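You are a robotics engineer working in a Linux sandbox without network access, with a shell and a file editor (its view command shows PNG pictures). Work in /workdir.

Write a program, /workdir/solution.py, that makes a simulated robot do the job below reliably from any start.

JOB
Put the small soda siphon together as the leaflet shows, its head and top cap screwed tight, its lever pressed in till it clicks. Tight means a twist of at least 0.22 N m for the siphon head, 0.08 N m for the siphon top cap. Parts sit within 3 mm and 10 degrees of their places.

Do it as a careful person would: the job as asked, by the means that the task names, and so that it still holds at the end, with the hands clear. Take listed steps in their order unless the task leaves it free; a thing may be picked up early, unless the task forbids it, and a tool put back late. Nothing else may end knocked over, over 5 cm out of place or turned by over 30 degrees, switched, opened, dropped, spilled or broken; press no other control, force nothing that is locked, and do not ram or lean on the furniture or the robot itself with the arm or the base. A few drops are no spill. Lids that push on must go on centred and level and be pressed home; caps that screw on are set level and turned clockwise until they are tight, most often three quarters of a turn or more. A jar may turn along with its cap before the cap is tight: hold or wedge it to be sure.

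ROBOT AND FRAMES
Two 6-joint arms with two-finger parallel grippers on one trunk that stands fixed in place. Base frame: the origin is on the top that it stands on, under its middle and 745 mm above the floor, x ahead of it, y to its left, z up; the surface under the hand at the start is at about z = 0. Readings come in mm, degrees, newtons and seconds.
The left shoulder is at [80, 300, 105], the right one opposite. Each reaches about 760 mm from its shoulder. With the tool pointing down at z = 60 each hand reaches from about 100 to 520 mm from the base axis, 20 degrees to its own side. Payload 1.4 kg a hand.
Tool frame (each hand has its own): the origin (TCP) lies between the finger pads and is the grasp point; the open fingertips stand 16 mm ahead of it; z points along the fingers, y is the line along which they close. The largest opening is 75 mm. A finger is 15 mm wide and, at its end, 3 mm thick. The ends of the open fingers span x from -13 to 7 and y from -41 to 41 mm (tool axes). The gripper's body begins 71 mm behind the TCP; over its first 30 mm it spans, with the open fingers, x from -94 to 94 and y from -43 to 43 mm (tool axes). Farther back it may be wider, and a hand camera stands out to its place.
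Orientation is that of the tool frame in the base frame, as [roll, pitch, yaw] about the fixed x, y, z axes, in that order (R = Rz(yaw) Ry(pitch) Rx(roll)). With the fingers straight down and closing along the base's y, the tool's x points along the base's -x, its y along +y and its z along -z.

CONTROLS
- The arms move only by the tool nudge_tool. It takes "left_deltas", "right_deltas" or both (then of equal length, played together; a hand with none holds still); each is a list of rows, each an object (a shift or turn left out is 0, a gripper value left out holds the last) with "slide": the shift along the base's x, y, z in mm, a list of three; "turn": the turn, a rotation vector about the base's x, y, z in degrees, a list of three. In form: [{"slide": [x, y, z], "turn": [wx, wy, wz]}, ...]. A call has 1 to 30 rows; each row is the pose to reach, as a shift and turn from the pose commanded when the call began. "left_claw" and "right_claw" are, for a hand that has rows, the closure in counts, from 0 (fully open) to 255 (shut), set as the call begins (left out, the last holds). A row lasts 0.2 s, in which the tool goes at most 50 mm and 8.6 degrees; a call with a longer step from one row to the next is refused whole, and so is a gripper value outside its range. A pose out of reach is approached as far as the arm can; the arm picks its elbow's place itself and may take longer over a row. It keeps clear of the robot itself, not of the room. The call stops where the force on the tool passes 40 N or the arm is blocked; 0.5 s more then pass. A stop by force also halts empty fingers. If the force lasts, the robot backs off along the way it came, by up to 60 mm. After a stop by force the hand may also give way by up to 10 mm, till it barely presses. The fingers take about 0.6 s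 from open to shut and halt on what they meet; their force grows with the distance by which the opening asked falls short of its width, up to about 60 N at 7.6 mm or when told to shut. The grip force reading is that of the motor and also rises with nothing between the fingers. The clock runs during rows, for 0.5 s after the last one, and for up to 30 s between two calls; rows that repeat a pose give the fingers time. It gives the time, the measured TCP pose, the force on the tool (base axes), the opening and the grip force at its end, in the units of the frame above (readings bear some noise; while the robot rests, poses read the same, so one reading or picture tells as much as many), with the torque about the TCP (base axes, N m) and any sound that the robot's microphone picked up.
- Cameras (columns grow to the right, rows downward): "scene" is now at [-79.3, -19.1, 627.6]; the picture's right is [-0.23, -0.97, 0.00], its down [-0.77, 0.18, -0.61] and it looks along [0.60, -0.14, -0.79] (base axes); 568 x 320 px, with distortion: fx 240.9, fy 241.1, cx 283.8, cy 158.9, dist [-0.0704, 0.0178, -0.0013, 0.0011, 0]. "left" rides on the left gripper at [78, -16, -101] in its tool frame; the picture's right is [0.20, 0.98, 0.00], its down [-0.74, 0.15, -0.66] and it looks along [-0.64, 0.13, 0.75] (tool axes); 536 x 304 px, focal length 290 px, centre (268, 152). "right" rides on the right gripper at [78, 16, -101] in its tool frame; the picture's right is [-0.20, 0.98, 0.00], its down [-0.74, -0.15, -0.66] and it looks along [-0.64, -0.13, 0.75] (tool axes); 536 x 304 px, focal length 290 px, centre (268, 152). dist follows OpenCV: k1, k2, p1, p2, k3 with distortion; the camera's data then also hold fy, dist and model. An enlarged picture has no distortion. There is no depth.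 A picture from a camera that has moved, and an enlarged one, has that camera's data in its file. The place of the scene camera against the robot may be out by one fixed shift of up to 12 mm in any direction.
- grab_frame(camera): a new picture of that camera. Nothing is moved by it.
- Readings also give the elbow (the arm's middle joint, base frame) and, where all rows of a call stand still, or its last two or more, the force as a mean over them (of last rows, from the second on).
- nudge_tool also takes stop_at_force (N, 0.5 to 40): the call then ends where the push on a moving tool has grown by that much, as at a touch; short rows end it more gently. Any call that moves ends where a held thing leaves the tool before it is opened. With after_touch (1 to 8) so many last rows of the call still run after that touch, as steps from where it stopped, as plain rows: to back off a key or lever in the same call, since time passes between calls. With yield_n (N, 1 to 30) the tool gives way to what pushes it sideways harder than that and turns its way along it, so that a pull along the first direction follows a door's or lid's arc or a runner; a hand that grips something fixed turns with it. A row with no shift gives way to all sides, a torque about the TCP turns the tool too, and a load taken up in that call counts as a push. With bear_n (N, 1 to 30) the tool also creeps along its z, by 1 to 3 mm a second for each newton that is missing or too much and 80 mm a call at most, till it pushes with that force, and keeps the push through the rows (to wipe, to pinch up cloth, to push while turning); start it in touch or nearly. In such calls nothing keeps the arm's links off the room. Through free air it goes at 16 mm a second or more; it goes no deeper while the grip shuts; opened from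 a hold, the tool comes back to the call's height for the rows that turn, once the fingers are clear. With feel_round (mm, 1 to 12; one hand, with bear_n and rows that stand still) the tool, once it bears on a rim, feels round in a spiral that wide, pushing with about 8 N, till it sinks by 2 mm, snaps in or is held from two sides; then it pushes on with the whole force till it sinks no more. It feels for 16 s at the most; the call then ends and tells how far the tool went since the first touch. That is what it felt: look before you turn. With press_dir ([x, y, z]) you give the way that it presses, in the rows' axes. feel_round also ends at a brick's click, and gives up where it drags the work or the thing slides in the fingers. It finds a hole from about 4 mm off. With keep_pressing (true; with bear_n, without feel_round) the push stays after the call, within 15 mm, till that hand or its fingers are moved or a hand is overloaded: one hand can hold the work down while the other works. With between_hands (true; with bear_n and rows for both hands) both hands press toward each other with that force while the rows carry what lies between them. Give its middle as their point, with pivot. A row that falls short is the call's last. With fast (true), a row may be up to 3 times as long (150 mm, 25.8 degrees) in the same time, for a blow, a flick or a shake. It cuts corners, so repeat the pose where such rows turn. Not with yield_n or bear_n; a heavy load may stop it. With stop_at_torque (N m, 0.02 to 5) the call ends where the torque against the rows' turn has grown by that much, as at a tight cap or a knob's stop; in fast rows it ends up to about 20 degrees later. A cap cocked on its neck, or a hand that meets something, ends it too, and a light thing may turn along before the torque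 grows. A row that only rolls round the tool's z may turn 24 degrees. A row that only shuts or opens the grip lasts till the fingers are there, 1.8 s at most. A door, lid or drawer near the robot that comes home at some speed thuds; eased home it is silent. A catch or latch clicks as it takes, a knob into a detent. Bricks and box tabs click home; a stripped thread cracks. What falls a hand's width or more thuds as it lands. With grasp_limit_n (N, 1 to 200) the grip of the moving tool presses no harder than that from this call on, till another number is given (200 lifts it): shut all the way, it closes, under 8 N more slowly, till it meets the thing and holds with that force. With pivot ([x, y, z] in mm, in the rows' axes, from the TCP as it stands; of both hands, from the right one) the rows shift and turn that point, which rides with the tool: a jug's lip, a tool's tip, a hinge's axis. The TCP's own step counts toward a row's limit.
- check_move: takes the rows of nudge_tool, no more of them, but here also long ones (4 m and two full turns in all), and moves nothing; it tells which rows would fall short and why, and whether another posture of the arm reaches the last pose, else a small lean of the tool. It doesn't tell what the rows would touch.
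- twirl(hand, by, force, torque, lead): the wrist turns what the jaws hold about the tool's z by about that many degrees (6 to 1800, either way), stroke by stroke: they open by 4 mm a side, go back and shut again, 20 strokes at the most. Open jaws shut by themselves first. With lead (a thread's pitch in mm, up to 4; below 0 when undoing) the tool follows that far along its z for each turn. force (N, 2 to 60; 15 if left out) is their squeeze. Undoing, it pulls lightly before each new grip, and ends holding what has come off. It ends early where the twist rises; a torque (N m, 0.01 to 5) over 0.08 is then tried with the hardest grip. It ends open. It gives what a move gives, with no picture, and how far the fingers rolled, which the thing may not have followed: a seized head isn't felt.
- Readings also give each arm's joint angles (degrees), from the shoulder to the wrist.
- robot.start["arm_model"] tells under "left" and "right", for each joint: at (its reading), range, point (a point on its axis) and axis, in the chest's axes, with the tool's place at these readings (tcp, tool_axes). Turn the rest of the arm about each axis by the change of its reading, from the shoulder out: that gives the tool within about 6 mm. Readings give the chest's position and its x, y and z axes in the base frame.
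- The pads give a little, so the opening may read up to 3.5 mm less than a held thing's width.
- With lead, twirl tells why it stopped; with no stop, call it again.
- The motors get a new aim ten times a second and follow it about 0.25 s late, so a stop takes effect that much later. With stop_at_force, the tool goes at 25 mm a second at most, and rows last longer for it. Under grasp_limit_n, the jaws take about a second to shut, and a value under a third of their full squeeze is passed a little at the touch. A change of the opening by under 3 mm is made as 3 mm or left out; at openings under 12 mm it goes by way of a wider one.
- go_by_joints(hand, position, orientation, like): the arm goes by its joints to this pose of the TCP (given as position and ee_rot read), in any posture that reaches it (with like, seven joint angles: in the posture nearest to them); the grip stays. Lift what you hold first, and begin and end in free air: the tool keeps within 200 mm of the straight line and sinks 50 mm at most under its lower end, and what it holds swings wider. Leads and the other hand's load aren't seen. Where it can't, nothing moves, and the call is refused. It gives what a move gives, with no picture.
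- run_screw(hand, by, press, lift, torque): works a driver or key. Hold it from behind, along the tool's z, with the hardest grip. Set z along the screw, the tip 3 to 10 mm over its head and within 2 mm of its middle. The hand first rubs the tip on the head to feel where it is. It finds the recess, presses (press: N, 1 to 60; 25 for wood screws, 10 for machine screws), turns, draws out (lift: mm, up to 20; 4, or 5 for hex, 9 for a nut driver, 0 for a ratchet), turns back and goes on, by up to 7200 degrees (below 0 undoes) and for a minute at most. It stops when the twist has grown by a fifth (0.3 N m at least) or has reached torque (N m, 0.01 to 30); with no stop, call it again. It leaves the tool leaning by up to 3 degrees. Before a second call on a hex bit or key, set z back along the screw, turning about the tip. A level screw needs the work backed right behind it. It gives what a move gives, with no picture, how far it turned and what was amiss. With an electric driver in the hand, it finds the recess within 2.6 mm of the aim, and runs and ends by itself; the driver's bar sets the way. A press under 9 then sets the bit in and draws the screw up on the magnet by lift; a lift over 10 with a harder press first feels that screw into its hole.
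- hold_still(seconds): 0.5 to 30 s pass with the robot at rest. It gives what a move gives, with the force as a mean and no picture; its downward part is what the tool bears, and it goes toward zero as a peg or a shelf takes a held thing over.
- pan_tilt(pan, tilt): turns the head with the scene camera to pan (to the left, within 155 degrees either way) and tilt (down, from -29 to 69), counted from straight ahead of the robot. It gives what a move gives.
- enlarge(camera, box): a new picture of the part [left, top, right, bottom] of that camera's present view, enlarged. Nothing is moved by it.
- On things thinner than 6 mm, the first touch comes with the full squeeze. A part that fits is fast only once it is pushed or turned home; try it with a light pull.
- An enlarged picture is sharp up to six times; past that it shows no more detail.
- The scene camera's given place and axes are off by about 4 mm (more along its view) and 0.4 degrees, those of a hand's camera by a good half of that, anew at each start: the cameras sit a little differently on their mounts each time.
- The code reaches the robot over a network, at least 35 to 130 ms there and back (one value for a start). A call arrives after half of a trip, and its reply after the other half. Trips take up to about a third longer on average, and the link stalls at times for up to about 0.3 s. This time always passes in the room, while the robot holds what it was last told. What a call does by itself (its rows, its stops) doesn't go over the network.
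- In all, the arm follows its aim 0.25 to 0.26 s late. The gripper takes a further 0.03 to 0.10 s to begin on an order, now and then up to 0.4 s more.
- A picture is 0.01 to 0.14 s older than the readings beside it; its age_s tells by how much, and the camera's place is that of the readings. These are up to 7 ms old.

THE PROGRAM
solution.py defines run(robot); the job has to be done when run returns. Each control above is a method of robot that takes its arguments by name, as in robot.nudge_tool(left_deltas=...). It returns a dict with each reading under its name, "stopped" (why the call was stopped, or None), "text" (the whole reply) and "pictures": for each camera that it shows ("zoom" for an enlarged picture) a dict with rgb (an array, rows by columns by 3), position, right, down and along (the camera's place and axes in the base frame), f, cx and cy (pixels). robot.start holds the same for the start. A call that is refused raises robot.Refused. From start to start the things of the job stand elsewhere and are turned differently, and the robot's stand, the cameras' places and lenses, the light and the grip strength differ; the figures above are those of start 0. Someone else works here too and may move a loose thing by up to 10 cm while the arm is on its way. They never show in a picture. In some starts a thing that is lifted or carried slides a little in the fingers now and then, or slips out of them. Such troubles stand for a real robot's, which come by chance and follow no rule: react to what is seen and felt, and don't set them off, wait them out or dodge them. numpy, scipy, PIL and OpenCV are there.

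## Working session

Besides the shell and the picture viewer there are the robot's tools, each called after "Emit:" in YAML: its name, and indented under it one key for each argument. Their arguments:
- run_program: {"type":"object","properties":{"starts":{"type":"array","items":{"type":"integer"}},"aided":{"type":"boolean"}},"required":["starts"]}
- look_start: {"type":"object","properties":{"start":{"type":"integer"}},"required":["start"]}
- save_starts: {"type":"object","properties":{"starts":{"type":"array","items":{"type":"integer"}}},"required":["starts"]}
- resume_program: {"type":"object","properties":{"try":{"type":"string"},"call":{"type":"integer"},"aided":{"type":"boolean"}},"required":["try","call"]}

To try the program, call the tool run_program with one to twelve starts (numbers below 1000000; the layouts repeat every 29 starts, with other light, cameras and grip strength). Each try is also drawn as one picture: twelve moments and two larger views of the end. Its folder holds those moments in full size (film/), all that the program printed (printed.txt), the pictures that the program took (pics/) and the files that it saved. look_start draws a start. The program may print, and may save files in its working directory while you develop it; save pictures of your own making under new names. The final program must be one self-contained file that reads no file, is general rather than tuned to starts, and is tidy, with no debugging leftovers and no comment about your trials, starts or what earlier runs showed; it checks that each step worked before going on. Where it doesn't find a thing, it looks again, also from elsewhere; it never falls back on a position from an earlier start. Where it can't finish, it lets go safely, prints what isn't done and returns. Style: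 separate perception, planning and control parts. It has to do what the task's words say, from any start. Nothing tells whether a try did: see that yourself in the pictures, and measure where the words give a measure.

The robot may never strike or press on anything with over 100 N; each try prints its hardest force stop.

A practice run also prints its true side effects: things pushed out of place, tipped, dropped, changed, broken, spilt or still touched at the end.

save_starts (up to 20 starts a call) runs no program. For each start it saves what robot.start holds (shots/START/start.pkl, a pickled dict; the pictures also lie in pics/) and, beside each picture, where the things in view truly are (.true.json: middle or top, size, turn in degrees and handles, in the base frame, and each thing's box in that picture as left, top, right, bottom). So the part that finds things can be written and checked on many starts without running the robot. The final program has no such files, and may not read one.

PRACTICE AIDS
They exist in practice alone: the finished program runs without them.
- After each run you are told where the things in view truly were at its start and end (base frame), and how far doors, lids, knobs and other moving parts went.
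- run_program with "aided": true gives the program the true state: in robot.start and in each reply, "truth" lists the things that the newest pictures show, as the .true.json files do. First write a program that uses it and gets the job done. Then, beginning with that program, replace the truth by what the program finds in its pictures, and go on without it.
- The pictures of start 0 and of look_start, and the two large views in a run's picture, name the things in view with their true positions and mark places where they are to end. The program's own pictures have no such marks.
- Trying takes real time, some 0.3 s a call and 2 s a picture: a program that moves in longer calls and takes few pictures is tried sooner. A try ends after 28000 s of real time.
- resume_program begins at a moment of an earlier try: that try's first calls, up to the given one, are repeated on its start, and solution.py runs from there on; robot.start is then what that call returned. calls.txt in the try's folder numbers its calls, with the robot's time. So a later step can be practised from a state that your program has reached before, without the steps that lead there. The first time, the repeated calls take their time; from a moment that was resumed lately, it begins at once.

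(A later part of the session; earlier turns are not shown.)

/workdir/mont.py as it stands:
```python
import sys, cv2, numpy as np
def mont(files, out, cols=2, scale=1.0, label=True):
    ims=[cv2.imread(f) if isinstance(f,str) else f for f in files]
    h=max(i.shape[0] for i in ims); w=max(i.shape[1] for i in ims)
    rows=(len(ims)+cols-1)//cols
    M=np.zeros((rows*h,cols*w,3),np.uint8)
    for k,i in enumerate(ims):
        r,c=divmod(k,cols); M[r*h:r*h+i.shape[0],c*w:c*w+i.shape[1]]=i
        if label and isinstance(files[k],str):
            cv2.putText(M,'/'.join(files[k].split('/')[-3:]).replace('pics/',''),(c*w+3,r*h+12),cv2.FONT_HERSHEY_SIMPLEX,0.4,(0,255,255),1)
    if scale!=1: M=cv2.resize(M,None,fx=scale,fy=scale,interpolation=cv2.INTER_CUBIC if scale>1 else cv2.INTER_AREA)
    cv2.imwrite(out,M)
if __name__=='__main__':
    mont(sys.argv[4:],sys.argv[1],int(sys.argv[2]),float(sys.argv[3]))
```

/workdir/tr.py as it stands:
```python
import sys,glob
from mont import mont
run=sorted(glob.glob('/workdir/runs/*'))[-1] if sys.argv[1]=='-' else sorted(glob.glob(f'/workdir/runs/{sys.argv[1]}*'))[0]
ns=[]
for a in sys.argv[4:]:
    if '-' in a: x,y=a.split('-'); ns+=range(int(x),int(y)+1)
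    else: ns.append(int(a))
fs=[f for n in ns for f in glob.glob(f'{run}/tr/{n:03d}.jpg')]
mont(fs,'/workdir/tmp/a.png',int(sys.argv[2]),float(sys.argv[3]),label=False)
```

View /workdir/tmp/b.png

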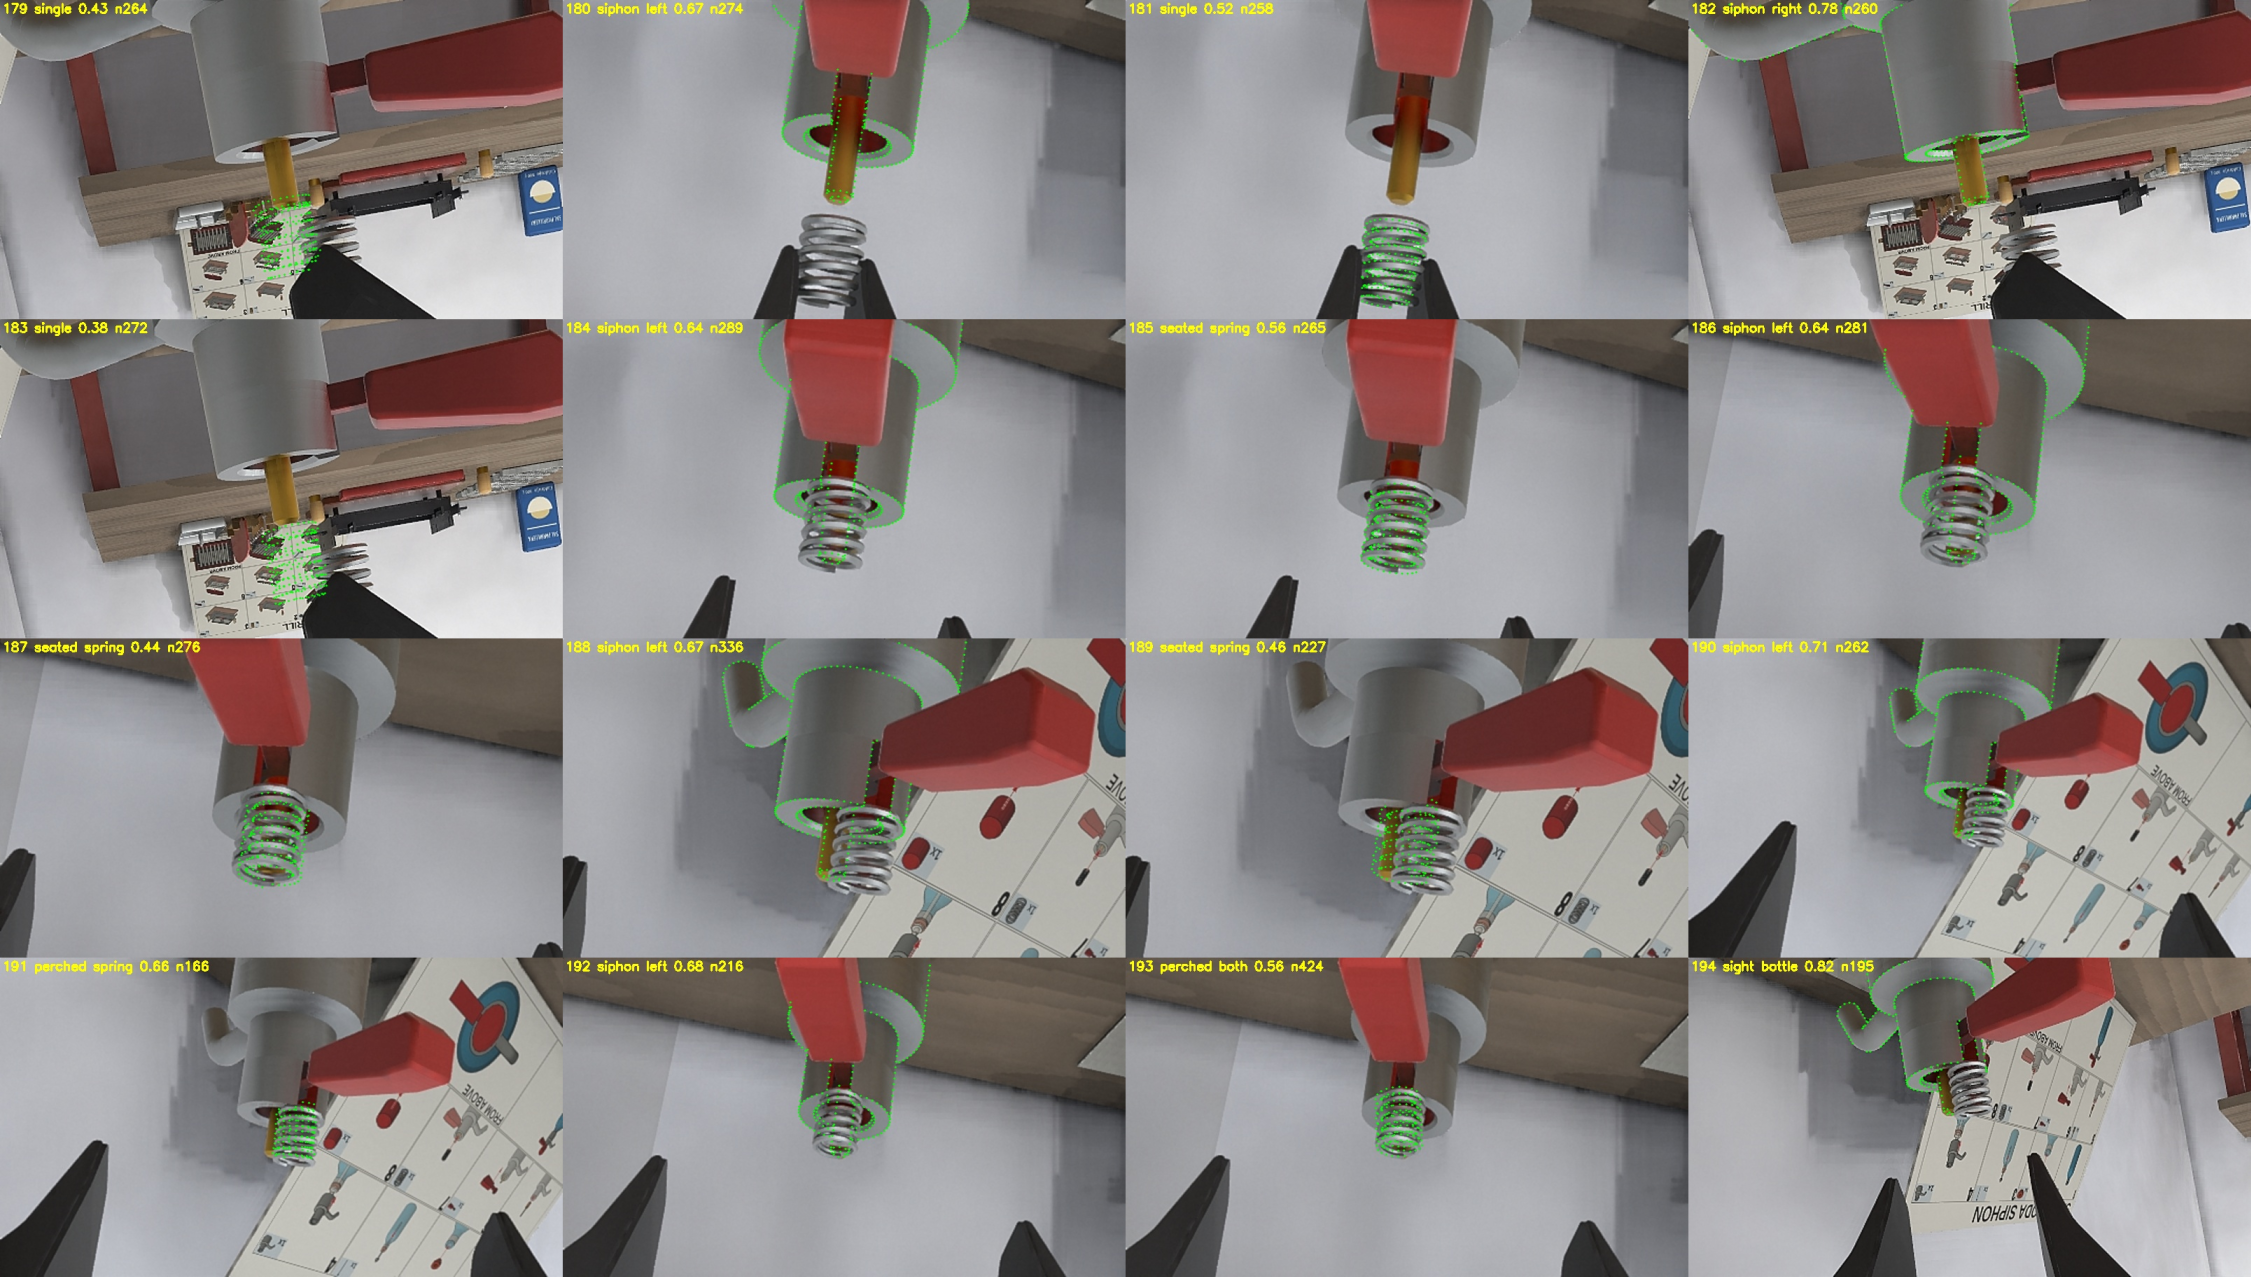

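View /workdir/runs/095_start225/film.png

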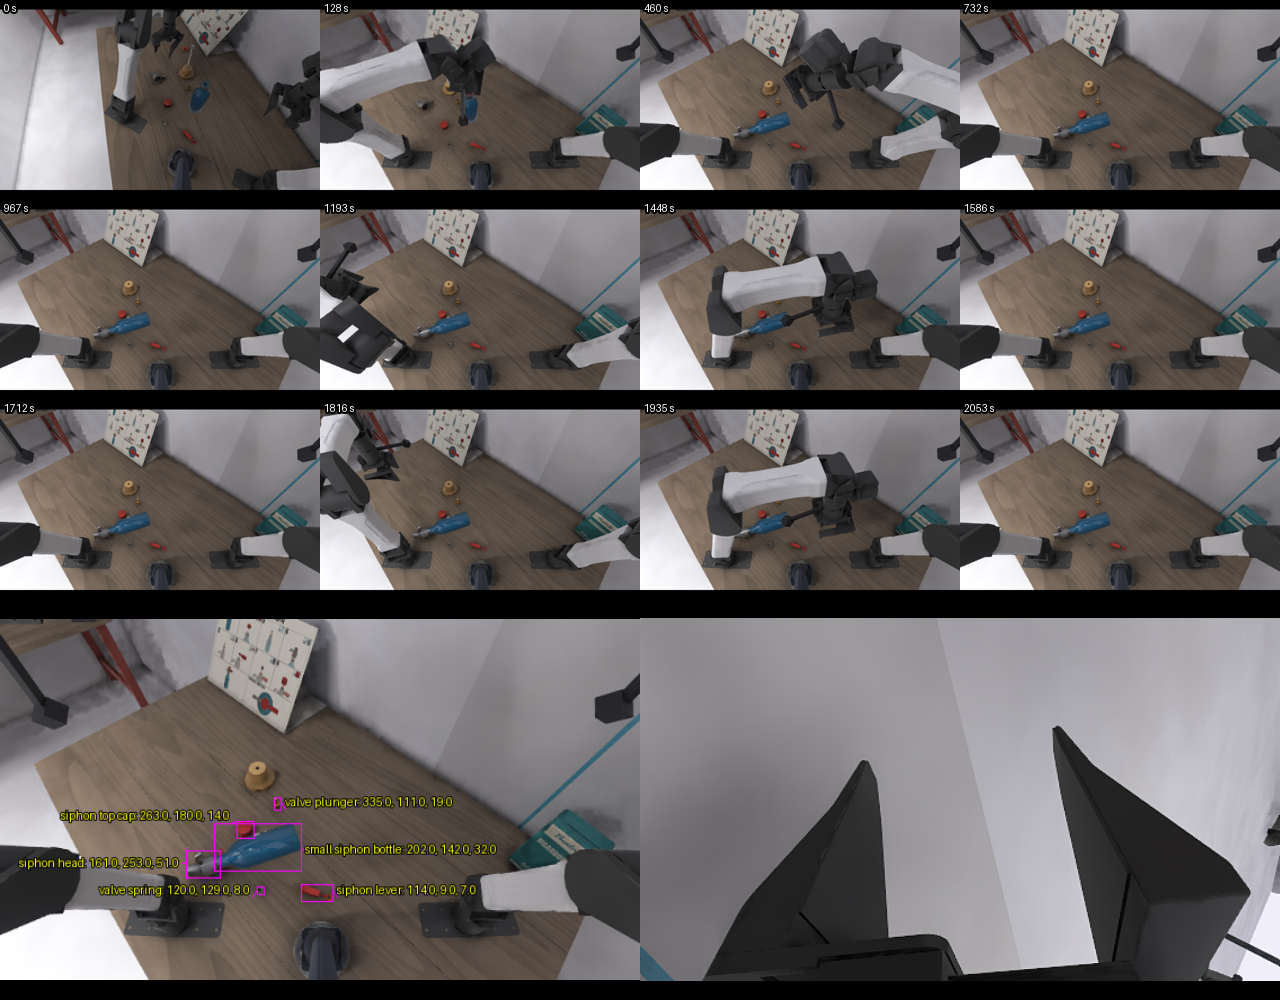

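```bash
cd /workdir && sed -n 172,246p runs/095_start225/out.txt | cut -c1-120 | awk 'NR%3==0'; grep -n "thud\|SOUND" runs/095_start225/out.txt; ls runs/095_start225/film; sed -n 468,500p runs/095_start221/out.txt | cut -c1-150 | grep -v "siphon\|single"; sed -n 506,549p runs/095_start221/out.txt | cut -c1-150 | grep -v "siphon\|single"; python3 tr.py 095_start221 4 0.6 211-215 233-237 261-264
```

```text
  # 95 siphon left 0.34 n232 [255.91  45.14  -0.53] axis [ 0.49 -0.44]
  # 97 examine tube m0.04 0.12 n174 [398.75 131.84  12.  ] axis [ 0.56 -0.47]
  # examine coloured 0.00 bare 1.00
  # 100 examine tube m0.08 0.27 n120 [474.37 183.34  12.43] axis [0.26 0.27]
  # examine coloured 0.67 bare 0.49
  # 103 examine tube m0.03 0.11 n174 [400.33 130.47  11.96] axis [-0.29  0.43]
  # examine coloured 0.00 bare 1.00
  # 106 examine tube m0.03 0.11 n174 [399.39 131.38  11.97] axis [ 0.21 -0.17]
  # examine coloured 0.00 bare 1.00
  # 109 examine tube m0.03 0.11 n174 [400.25 130.72  11.97] axis [0.03 0.16]
  # examine coloured 0.00 bare 1.00
  # 112 examine tube m0.00 0.00 n0 [421.17 162.96  12.  ] axis [0. 0.]
  # examine coloured 1.00 bare 0.14
  # 115 examine tube m0.00 0.00 n0 [421.17 162.96  12.  ] axis [0. 0.]
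  # examine coloured 0.00 bare 1.00
  # 118 examine tube m0.07 0.75 n23 [ 110.42 -292.77    3.69] axis [ 55.76 -12.93]
  # examine coloured 0.00 bare 0.91
  # 121 examine tube m0.00 0.00 n0 [421.17 162.96  12.  ] axis [0. 0.]
  # examine coloured 0.00 bare 1.00
  # 124 examine tube m0.06 0.37 n144 [244.   128.6    4.23] axis [-25.55  51.25]
  # examine coloured 0.08 bare 0.50
  # 127 examine tube m0.00 0.00 n0 [421.17 162.96  12.  ] axis [0. 0.]
  # examine coloured 0.00 bare 1.00
  # 130 siphon left 0.15 n85 [256.78  43.96   0.79] axis [0.11 0.01]
  # 133 siphon right 0.12 n126 [271.78  34.05  14.9 ] axis [-0.16  0.15]
130:  SOUND 167 thud
00_0s.png
01_128s.png
02_460s.png
03_732s.png
04_967s.png
05_1193s.png
06_1448s.png
07_1586s.png
08_1712s.png
09_1816s.png
10_1935s.png
11_2053s.png
   compare [ 0.35 -1.39 -0.9 ] [-0.01 -0.08  0.08] [0.42 0.45]
  foot [  1.38  -1.35 244.24] bias [-2.48 -9.01 -1.52]
  hover 0 [  0.33   0.21 246.44]
   compare [-0.04 -0.84 -0.47] [ 0.08 -0.49 -0.08] [0.46 0.46]
  foot [  0.28  -0.63 245.97] bias [-2.62 -9.87 -1.99]
  hover 1 [ -0.14  -0.57 245.71]
descend 238 foot [  1.04   0.72 244.94] t1004.0 right p [380.24  55.04 264.06] lag [3.29 0.55 8.82] E [ 0.16  1.14 -1.14  0.01] F [-2.1 -3.5 -1.6] M [
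  hover 2 [ -0.45   0.29 246.55]
descend 238 foot [  0.05   2.1  246.26] t1013.4 right p [379.28  56.31 265.33] lag [ 1.9   1.96 10.58] E [ 0.45  0.96 -1.31  0.01] F [1.2 0.4 3.5] M [
  hover 4 [  0.17  -0.47 246.17]
descend 238 foot [  0.72   1.34 246.04] t1027.3 right p [379.88  55.48 265.05] lag [ 3.56  1.36 11.44] E [ 0.25  1.05 -1.85 -0.06] F [2.  1.1 4.4] M [
  hover 0 [ -0.37   0.11 245.97]
   compare [-0.92  0.79  0.75] [ 0.32  0.31 -0.04] [0.44 0.45]
  foot [ -1.29   0.9  246.72] bias [-3.48 -9.15 -1.24]
  hover 4 [ -0.42  -0.18 246.16]
descend 238 foot [ -0.36   0.08 238.14] t1045.2 right p [380.14  54.06 256.84] lag [ 2.7  -0.58 -1.43] E [ 0.25  0.93  0.32 -0.07] F [3.2 1.3 2.5] M [
descend 227 foot [  1.59   2.29 236.4 ] t1047.5 right p [381.6   55.85 254.76] lag [ 4.29  1.07 10.5 ] E [ 0.34  1.6  -1.34 -0.04] F [1.6 1.3 4. ] M [
Trouble: the spring sticks on its way down
  # 237 inspect spring 0.51 n309 [383.2   61.77 258.4 ] axis [-1.01 -1.94]
   in hand change [ 0.18 -1.78 -0.2 ] [ 2.94 -0.02  0.54]
  gone []
  # 239 seated lever 0.65 n95 [380.63  54.47 218.46] axis [ 0.68 -0.48]
seated lever (array([0.04, 0.51, 0.46]), array([ 0.68, -0.48]))
===== STEP 8 put the spring in place: call 814 clock 1051.3 real 1031 cpu 145
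  gone []
  # examine coloured 0.00 bare 0.11
  # 241 examine spring m0.01 0.11 n78 [ 259.6  -169.63   -0.01] axis [-0.05  0.05]
  # examine coloured 1.00 bare 1.00
  # 242 examine spring m0.66 0.66 n288 [220.34  78.38   6.94] axis [42.96 37.9 ]
  # examine coloured 1.00 bare 1.00
  # 243 examine spring m0.63 0.63 n358 [232.61  88.29   5.59] axis [-43.36 -37.45]
  # 244 sight spring 0.65 n282 [221.23  78.64   5.33] axis [43.   37.85]
  # 245 sight spring 0.60 n358 [221.31  79.22   5.48] axis [43.24 37.57]
approach spring right 15 merit 42 lean 100 [64.87 36.21 79.33 55.46  2.64 26.53]
  # 246 sight spring 0.57 n357 [222.45  78.6    5.56] axis [43.43 37.36]
  # 247 sight spring 0.56 n343 [221.8   79.     6.02] axis [42.87 38.  ]
at grasp t1084.9 right p [230.38  86.26  17.28] lag [0.44 0.51 3.2 ] E [-0.01  0.17 -1.22  0.03] F [-0.7  0.1  0.7] M [-0.04  0.04 -0.05] w 34.3 0.1 N
lifted t1089.5 right p [230.74  85.22  38.28] lag [ 1.13 -0.7  -3.5 ] E [ 0.02  0.11  1.15 -0.  ] F [-1.6 -3.4 -3. ] M [ 0.07 -0.02 -0.05] w 11.2 23.0
  # 248 inspect spring 0.54 n279 [222.31  77.78  29.47] axis [42.62 37.16]
   in hand change [0.16 7.61 0.61] [-0.07 -0.01 -0.74]
  gone []
  # 249 inspect spring 0.55 n277 [379.34  54.76 254.31] axis [4.17 3.99]
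   in hand change [0.13 5.46 0.41] [ 1.65  0.03 -0.76]
  # 250 sight bottle 0.85 n74 [379.23  51.22  -1.15] axis [0.02 0.27]
  # 251 sight bottle 0.66 n136 [380.8   53.29  -0.67] axis [0.21 0.01]
  hover 1 [  1.74  -1.31 251.  ]
   compare [1.56 0.61 2.72] [ 0.41  0.25 -0.02] [0.5 0.3]
   compare [2.12 1.18 3.13] [-0.01  0.75  0.06] [0.51 0.39]
  foot [  3.86  -0.13 254.14] bias [2.58 0.98 3.24]
  hover 2 [  0.33   0.13 246.62]
   compare [-0.28 -0.08  1.82] [ 0.04 -0.41  0.05] [0.53 0.49]
  foot [  0.05   0.05 248.45] bias [2.22 0.89 5.06]
  hover 0 [  0.34   0.3  245.02]
descend 238 foot [ -0.14  -0.06 237.68] t1121.8 right p [371.61  45.08 243.1 ] lag [ 1.8  -0.61  2.61] E [-2.35 -1.35 -0.3  -0.17] F [0.  0.1 1.5] M [
descend 227 foot [ -0.66  -0.66 230.46] t1124.0 right p [370.94  44.32 235.68] lag [ 0.82 -0.99  9.12] E [-2.21 -1.55 -0.92 -0.14] F [ 0.5 -0.5  2.3] 
Trouble: the spring sticks on its way down
```

View /workdir/tmp/a.png

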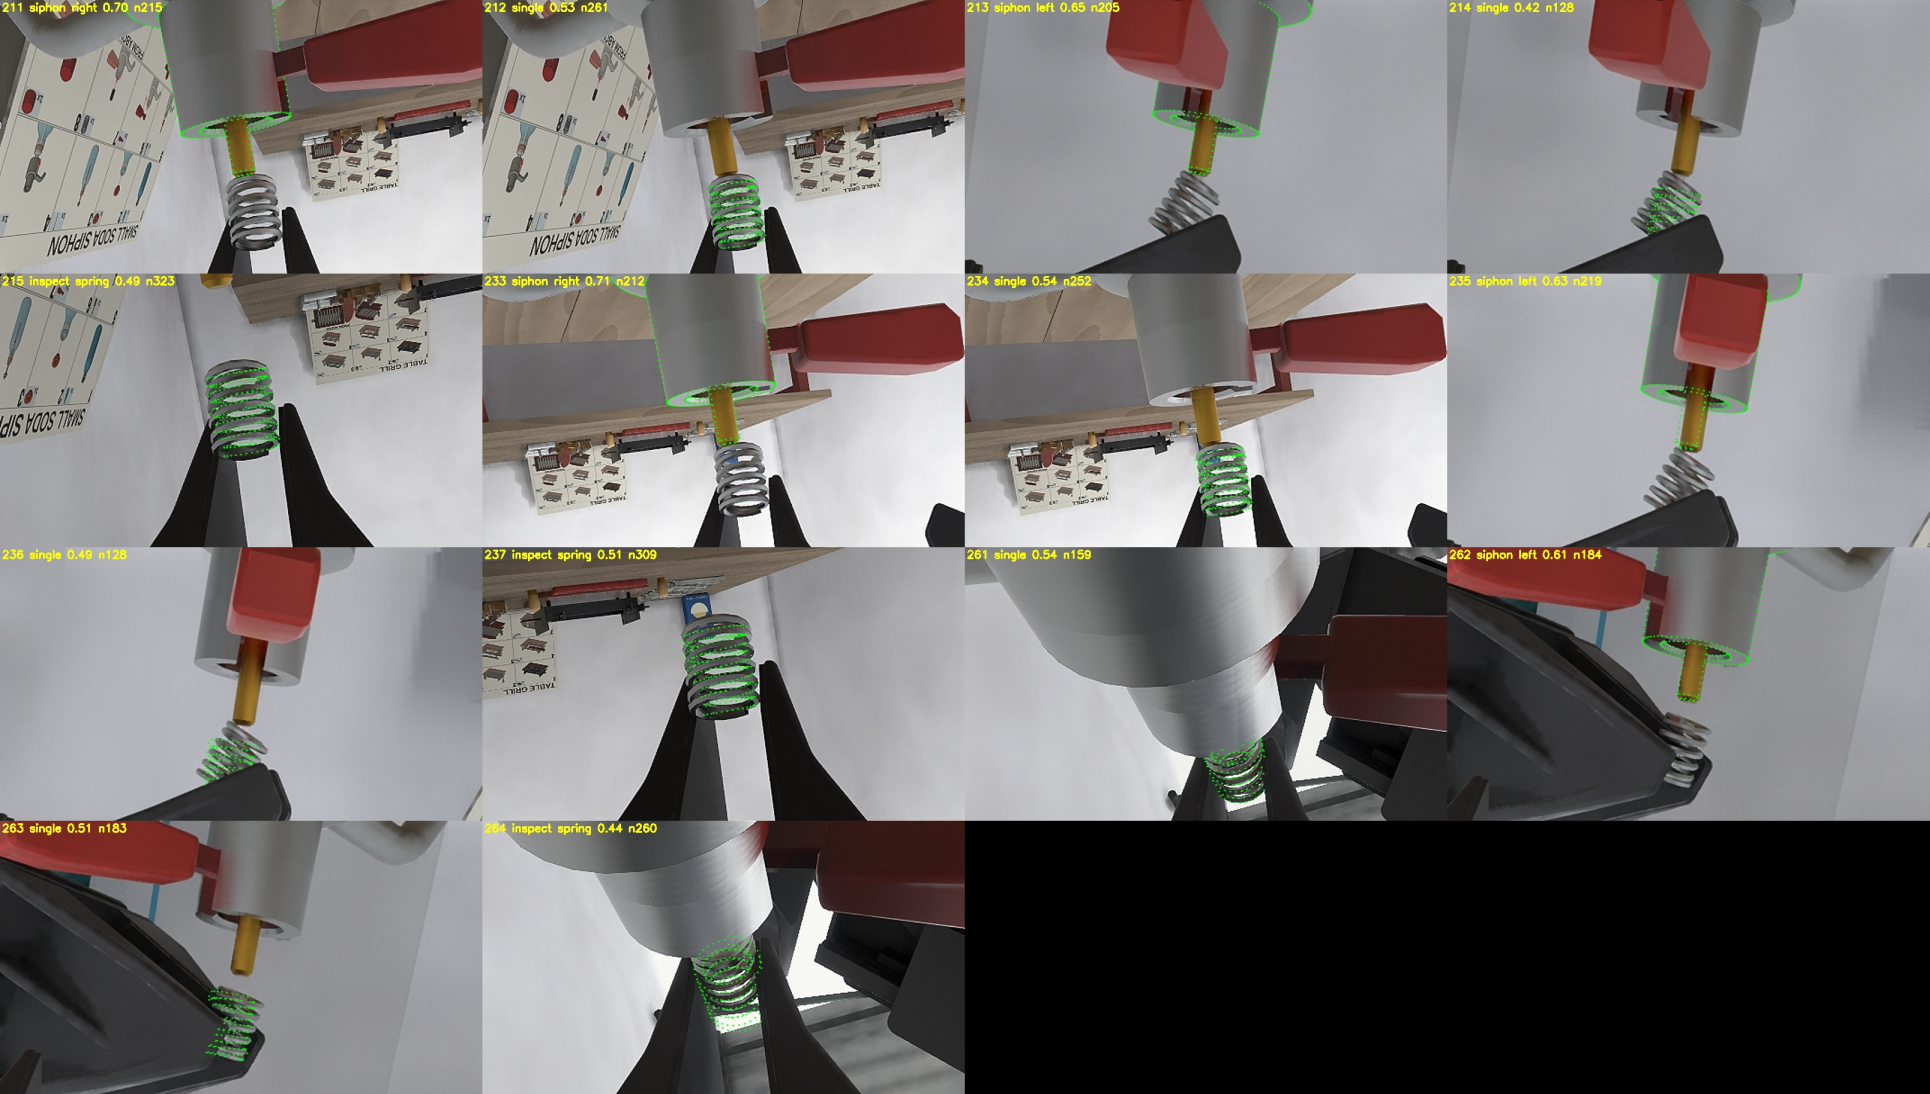

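```bash
cd /workdir && sed -n 68,174p src/f_scene.py; sed -n 175,256p src/f_sight.py
```

```text
class Thing:
    """A thing as last seen: its pose T on the table, or in_hand in the tool's frame, and how far off that may be.
    It is dim while a find awaits a close look, suspect if it may be gone, and tumbled if it may lie any way up.
    While it is lost, the arms still keep clear of its former pose. Its misses are the lines of sight along which a
    hand's camera has failed to make it out. Its slides are the strokes running in which it was too tight to turn.
    Its goal is the pose on the siphon that it has been brought over, till it is let go there or is on the table."""

    def __init__(self, body):
        self.body, self.name, self.shape, self.part = body, body.name, body.shape, PARTS.get(body.name)
        self.T = self.former = self.in_hand = self.goal = self.landmark = self.scene_ray = None
        self.doubt, self.slides, self.decoys, self.misses = 0.0, 0, [], []
        self.dim = self.suspect = self.tumbled = self.oriented = False

    @property
    def standing(self):
        return self.T[2, 2] > 0.98

    @property
    def centre(self):
        return apply(self.T, self.body.centre)

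    def place(self, T, doubt):
        self.T, self.doubt, self.suspect = T, doubt, False
        self.former = self.goal = self.scene_ray = None

    def lose(self):
        if self.dim and self.T is not None:
            self.decoys.append(self.centre)
        else:
            self.former = self.T
        self.T = self.landmark = self.scene_ray = None
        self.shape, self.suspect, self.oriented, self.tumbled = self.body.shape, False, False, True


def settled(body, T):
    """T laid on the table in the nearest of the body's resting poses."""
    if body.round:
        rest = min(body.rests, key=lambda rest: abs(rest[2, 2] - T[2, 2]))
        up = rest[2, :3] if abs(rest[2, 2]) > 0.99 else rot_z(heading(T[2, :3]) - heading(rest[2, :3])) @ rest[2, :3]
    else:
        rest = max(body.rests, key=lambda rest: rest[2, :3] @ T[2, :3])
        up = rest[2, :3]
    centre = apply(T, body.centre)
    return shifted(turned(T, align(T[:3, :3] @ up, EZ), centre), EZ * (apply(rest, body.centre) - centre)[2])


class World:
    """The table, the things, and the parts that have been fitted, each with its pose on the bottle."""

    def __init__(self):
        self.ground = Ground()
        self.things = {name: Thing(body) for name, body in BODIES.items()}
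        self.bottle = self.things['bottle']
        self.fitted = {}

    def loose(self):
        return [thing for thing in self.things.values() if thing.T is not None and thing.name not in self.fitted]

    def obstacles(self, ignore=()):
        """The balls of each thing on the table, lost ones too, with a margin for the doubt about its place."""
        poses = [(thing, thing.former if thing.T is None else thing.T)
                 for thing in self.things.values() if thing.name not in ignore]
        return [(moved_balls(T, self.own_balls(thing)), thing.doubt / 3) for thing, T in poses if T is not None]

    def supposing(self, name, T):
        """A copy to plan in, with one thing elsewhere."""
        twin = copy.copy(self)
        twin.things = {key: copy.copy(thing) for key, thing in self.things.items()}
        twin.bottle = twin.things['bottle']
        twin.things[name].place(T, 2.0)
        return twin

    def fit(self, thing, T):
        """Take down that a part sits on the siphon at about a pose. The bottle's own x follows the spout."""
        if thing.name == 'head':
            self.bottle.T = pose(self.bottle.T[:3, 3], rot_z(heading(T[:3, 0])))
        thing.T = thing.former = thing.landmark = thing.scene_ray = None
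        spin = 180 if thing.name == 'lever' else heading(T[:3, 0]) - heading(self.bottle.T[:3, 0])
        self.fitted[thing.name] = pose((0, 0, max(T[2, 3], thing.part.seat)), rot_z(spin))

    def unfit(self, thing):
        del self.fitted[thing.name]
        thing.slides = 0
        thing.lose()

    def members(self):
        return {'bottle': np.eye(4), **self.fitted}

    def siphon_shape(self, without=None):
        """The siphon as it looks now, with only those edges whose places are certain."""
        hidden = [without] + [name for cover, names in COVERED.items() if cover in self.fitted for name in names]
        shown = {name: T for name, T in self.members().items() if name not in hidden}
        covers = [(SHAPES[hull], shown.pop(name)) for name, hull in WITH_PLAY.items() if name in shown]
        members = [(SHAPES['hub' if name == 'head' and not self.bottle.oriented else name], T)
                   for name, T in shown.items()]
        top = max(T[2, 3] + BODIES[name].balls[:, 2].max() for name, T in shown.items() if name != 'plunger')
        return Group(members, covers, (0, 0, top - 3))

    def own_balls(self, thing):
        """The balls that cover a thing, in its own frame. The bottle has those of its parts, too."""
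        if thing is self.bottle:
            return np.vstack([moved_balls(T, BODIES[name].balls) for name, T in self.members().items()])
        return thing.body.balls

    def balls_of(self, thing):
        return moved_balls(thing.T, self.own_balls(thing))
            return None
        view = self.picture(name, points, max(wide, margin))
        fit = locate([view], siphon, [T], wide, stiffness(wide, 1, 3), covers)
        trace(f'siphon {name}', view, [(siphon, fit.T)], fit)  # dev
        if fit.count < 40 or fit.count * (fit.score - 0.32) < 5:
            return None
        move = apply(T, siphon.middle) - apply(fit.T, siphon.middle)
        view.frame = shifted(view.frame, move)
        if name in SIDES:
            view.covers[0] = view.covers[0][0], shifted(view.covers[0][1], move)
        return view

    def over_siphon(self, name, thing, guess, mouth, reach):
        """An aligned view of a part over the siphon's mouth, or None."""
        siphon, T = self.world.siphon_shape(thing.name), self.world.bottle.T
        low = apply(T, (0, 0, min(mouth, siphon.middle[2] + 3) - 20))
        top = guess[:3, 3] + EZ * max(55 if thing.name == 'tube' else 16, mouth + 12 - guess[2, 3])
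        view = self.aligned(name, siphon.around(mouth * EZ), np.array([low, top]), reach, [(thing.shape, guess)])
        if view is not None:
            view.covers.append((siphon, T))
        return view

    def find_spout(self, cameras):
        """Measure which way the head's spout points. Tells whether the cameras showed that."""
        bottle, head = self.world.bottle, self.world.bottle.T @ self.world.fitted['head']
        siphon = self.world.siphon_shape().around(215 * EZ)
        points = apply(head, np.vstack([50 * CIRCLE + 20 * EZ, 60 * EZ]))
        loads = [(hand.load.shape, hand.pose @ hand.load.in_hand) for hand in self.hands.values() if hand.load]
        views = list(filter(None, (self.aligned(name, siphon, points, 5.0, loads) for name in cameras)))
        for view in views:
            view.covers += loads + [(self.world.siphon_shape('head'), bottle.T)]
        fit = spin_search(views, SHAPES['spout'], head) if views else None
        if fit is not None:
            bottle.T, bottle.oriented = pose(bottle.T[:3, 3], rot_z(heading(fit.T[:3, 0]))), True
        return fit is not None

    def compare(self, thing, views, guess, gate, reach):
        """A part's pose over the siphon, from the first two views that agree on it from different sides; or None."""
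        spot = EZ * max(0.0, gate - 12 - guess[2, 3])
        shape, place, earlier = thing.shape.around(spot), apply(guess, spot), []
        for view in filter(None, views):
            sight = unit(place - view.eye)
            near, far = (locate([view], shape, [guess], span, stiffness(span, 2, 2, sight, rise=1.5))
                         for span in (reach, 12.0))
            fit = far if far.score > near.score + 0.12 else near
            if fit is far: print('   FAR', thing.name, round(near.score, 2), round(far.score, 2), far.position - near.position)  # dev
            trace('single', view, [(shape, fit.T)], fit)  # dev
            if fit.score < 0.3:
                continue
            weight = (np.eye(3) - np.outer(sight, sight)) / 0.3 ** 2
            pull = weight @ (apply(fit.T, spot) - place)
            for first, first_sight, first_weight, first_pull in earlier:
                if norm(cross(sight, first_sight)) > 0.5:
                    move = np.linalg.solve(weight + first_weight + np.diag([reach ** -2, reach ** -2, 1.5 ** -2]),
                                           pull + first_pull)
                    fit = refine([first, view], shape, shifted(guess, move), K=stiffness(1.5, 1.0, 3.0),
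                                 reaches=(5, 3, 2, 1.5))
                    scores = [judge([one], shape, fit.T)[0] for one in (first, view)]
                    print('   compare', apply(fit.T, spot) - place, rotvec(fit.T[:3, :3] @ guess[:3, :3].T), np.array(scores))  # dev
                    if min(scores) > 0.3:
                        return fit.T
            earlier.append((view, sight, weight, pull))
        return None

    def seated(self, thing, cameras, guess):
        """The pose of a part on the siphon's axis at about a guessed height, by the first camera to see it; or None."""
        mouth = min(thing.part.gates[-1], guess[2, 3] + 10) if thing.name != 'tube' else thing.part.gates[0]
        turns = range(0, 360, 30) if thing.name == 'spring' else (0,)
        for name in cameras:
            view = self.over_siphon(name, thing, guess, mouth, 30.0 if thing.part.pitch else 14.0)
            if view is not None:
                shape = thing.shape.around(EZ * max(0.0, mouth - guess[2, 3]))
                fit = locate([view], shape, [guess @ pose(rotation=rot_z(turn)) for turn in turns], 6.0,
                             stiffness(0.5, 1.5, 10, rise=6))
                trace('seated ' + thing.name, view, [(shape, fit.T)], fit)  # dev
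                aside = norm((apply(fit.T, shape.middle) - apply(guess, shape.middle))[:2])
                if fit.score > 0.4 and aside < 3 and fit.position[2] > thing.part.seat - 3.5:
                    return fit.T
        return None

    def perched(self, thing, cameras, guess):
        """The pose of a part that may sit askew on the siphon, by the first two cameras to agree on it; or None."""
```

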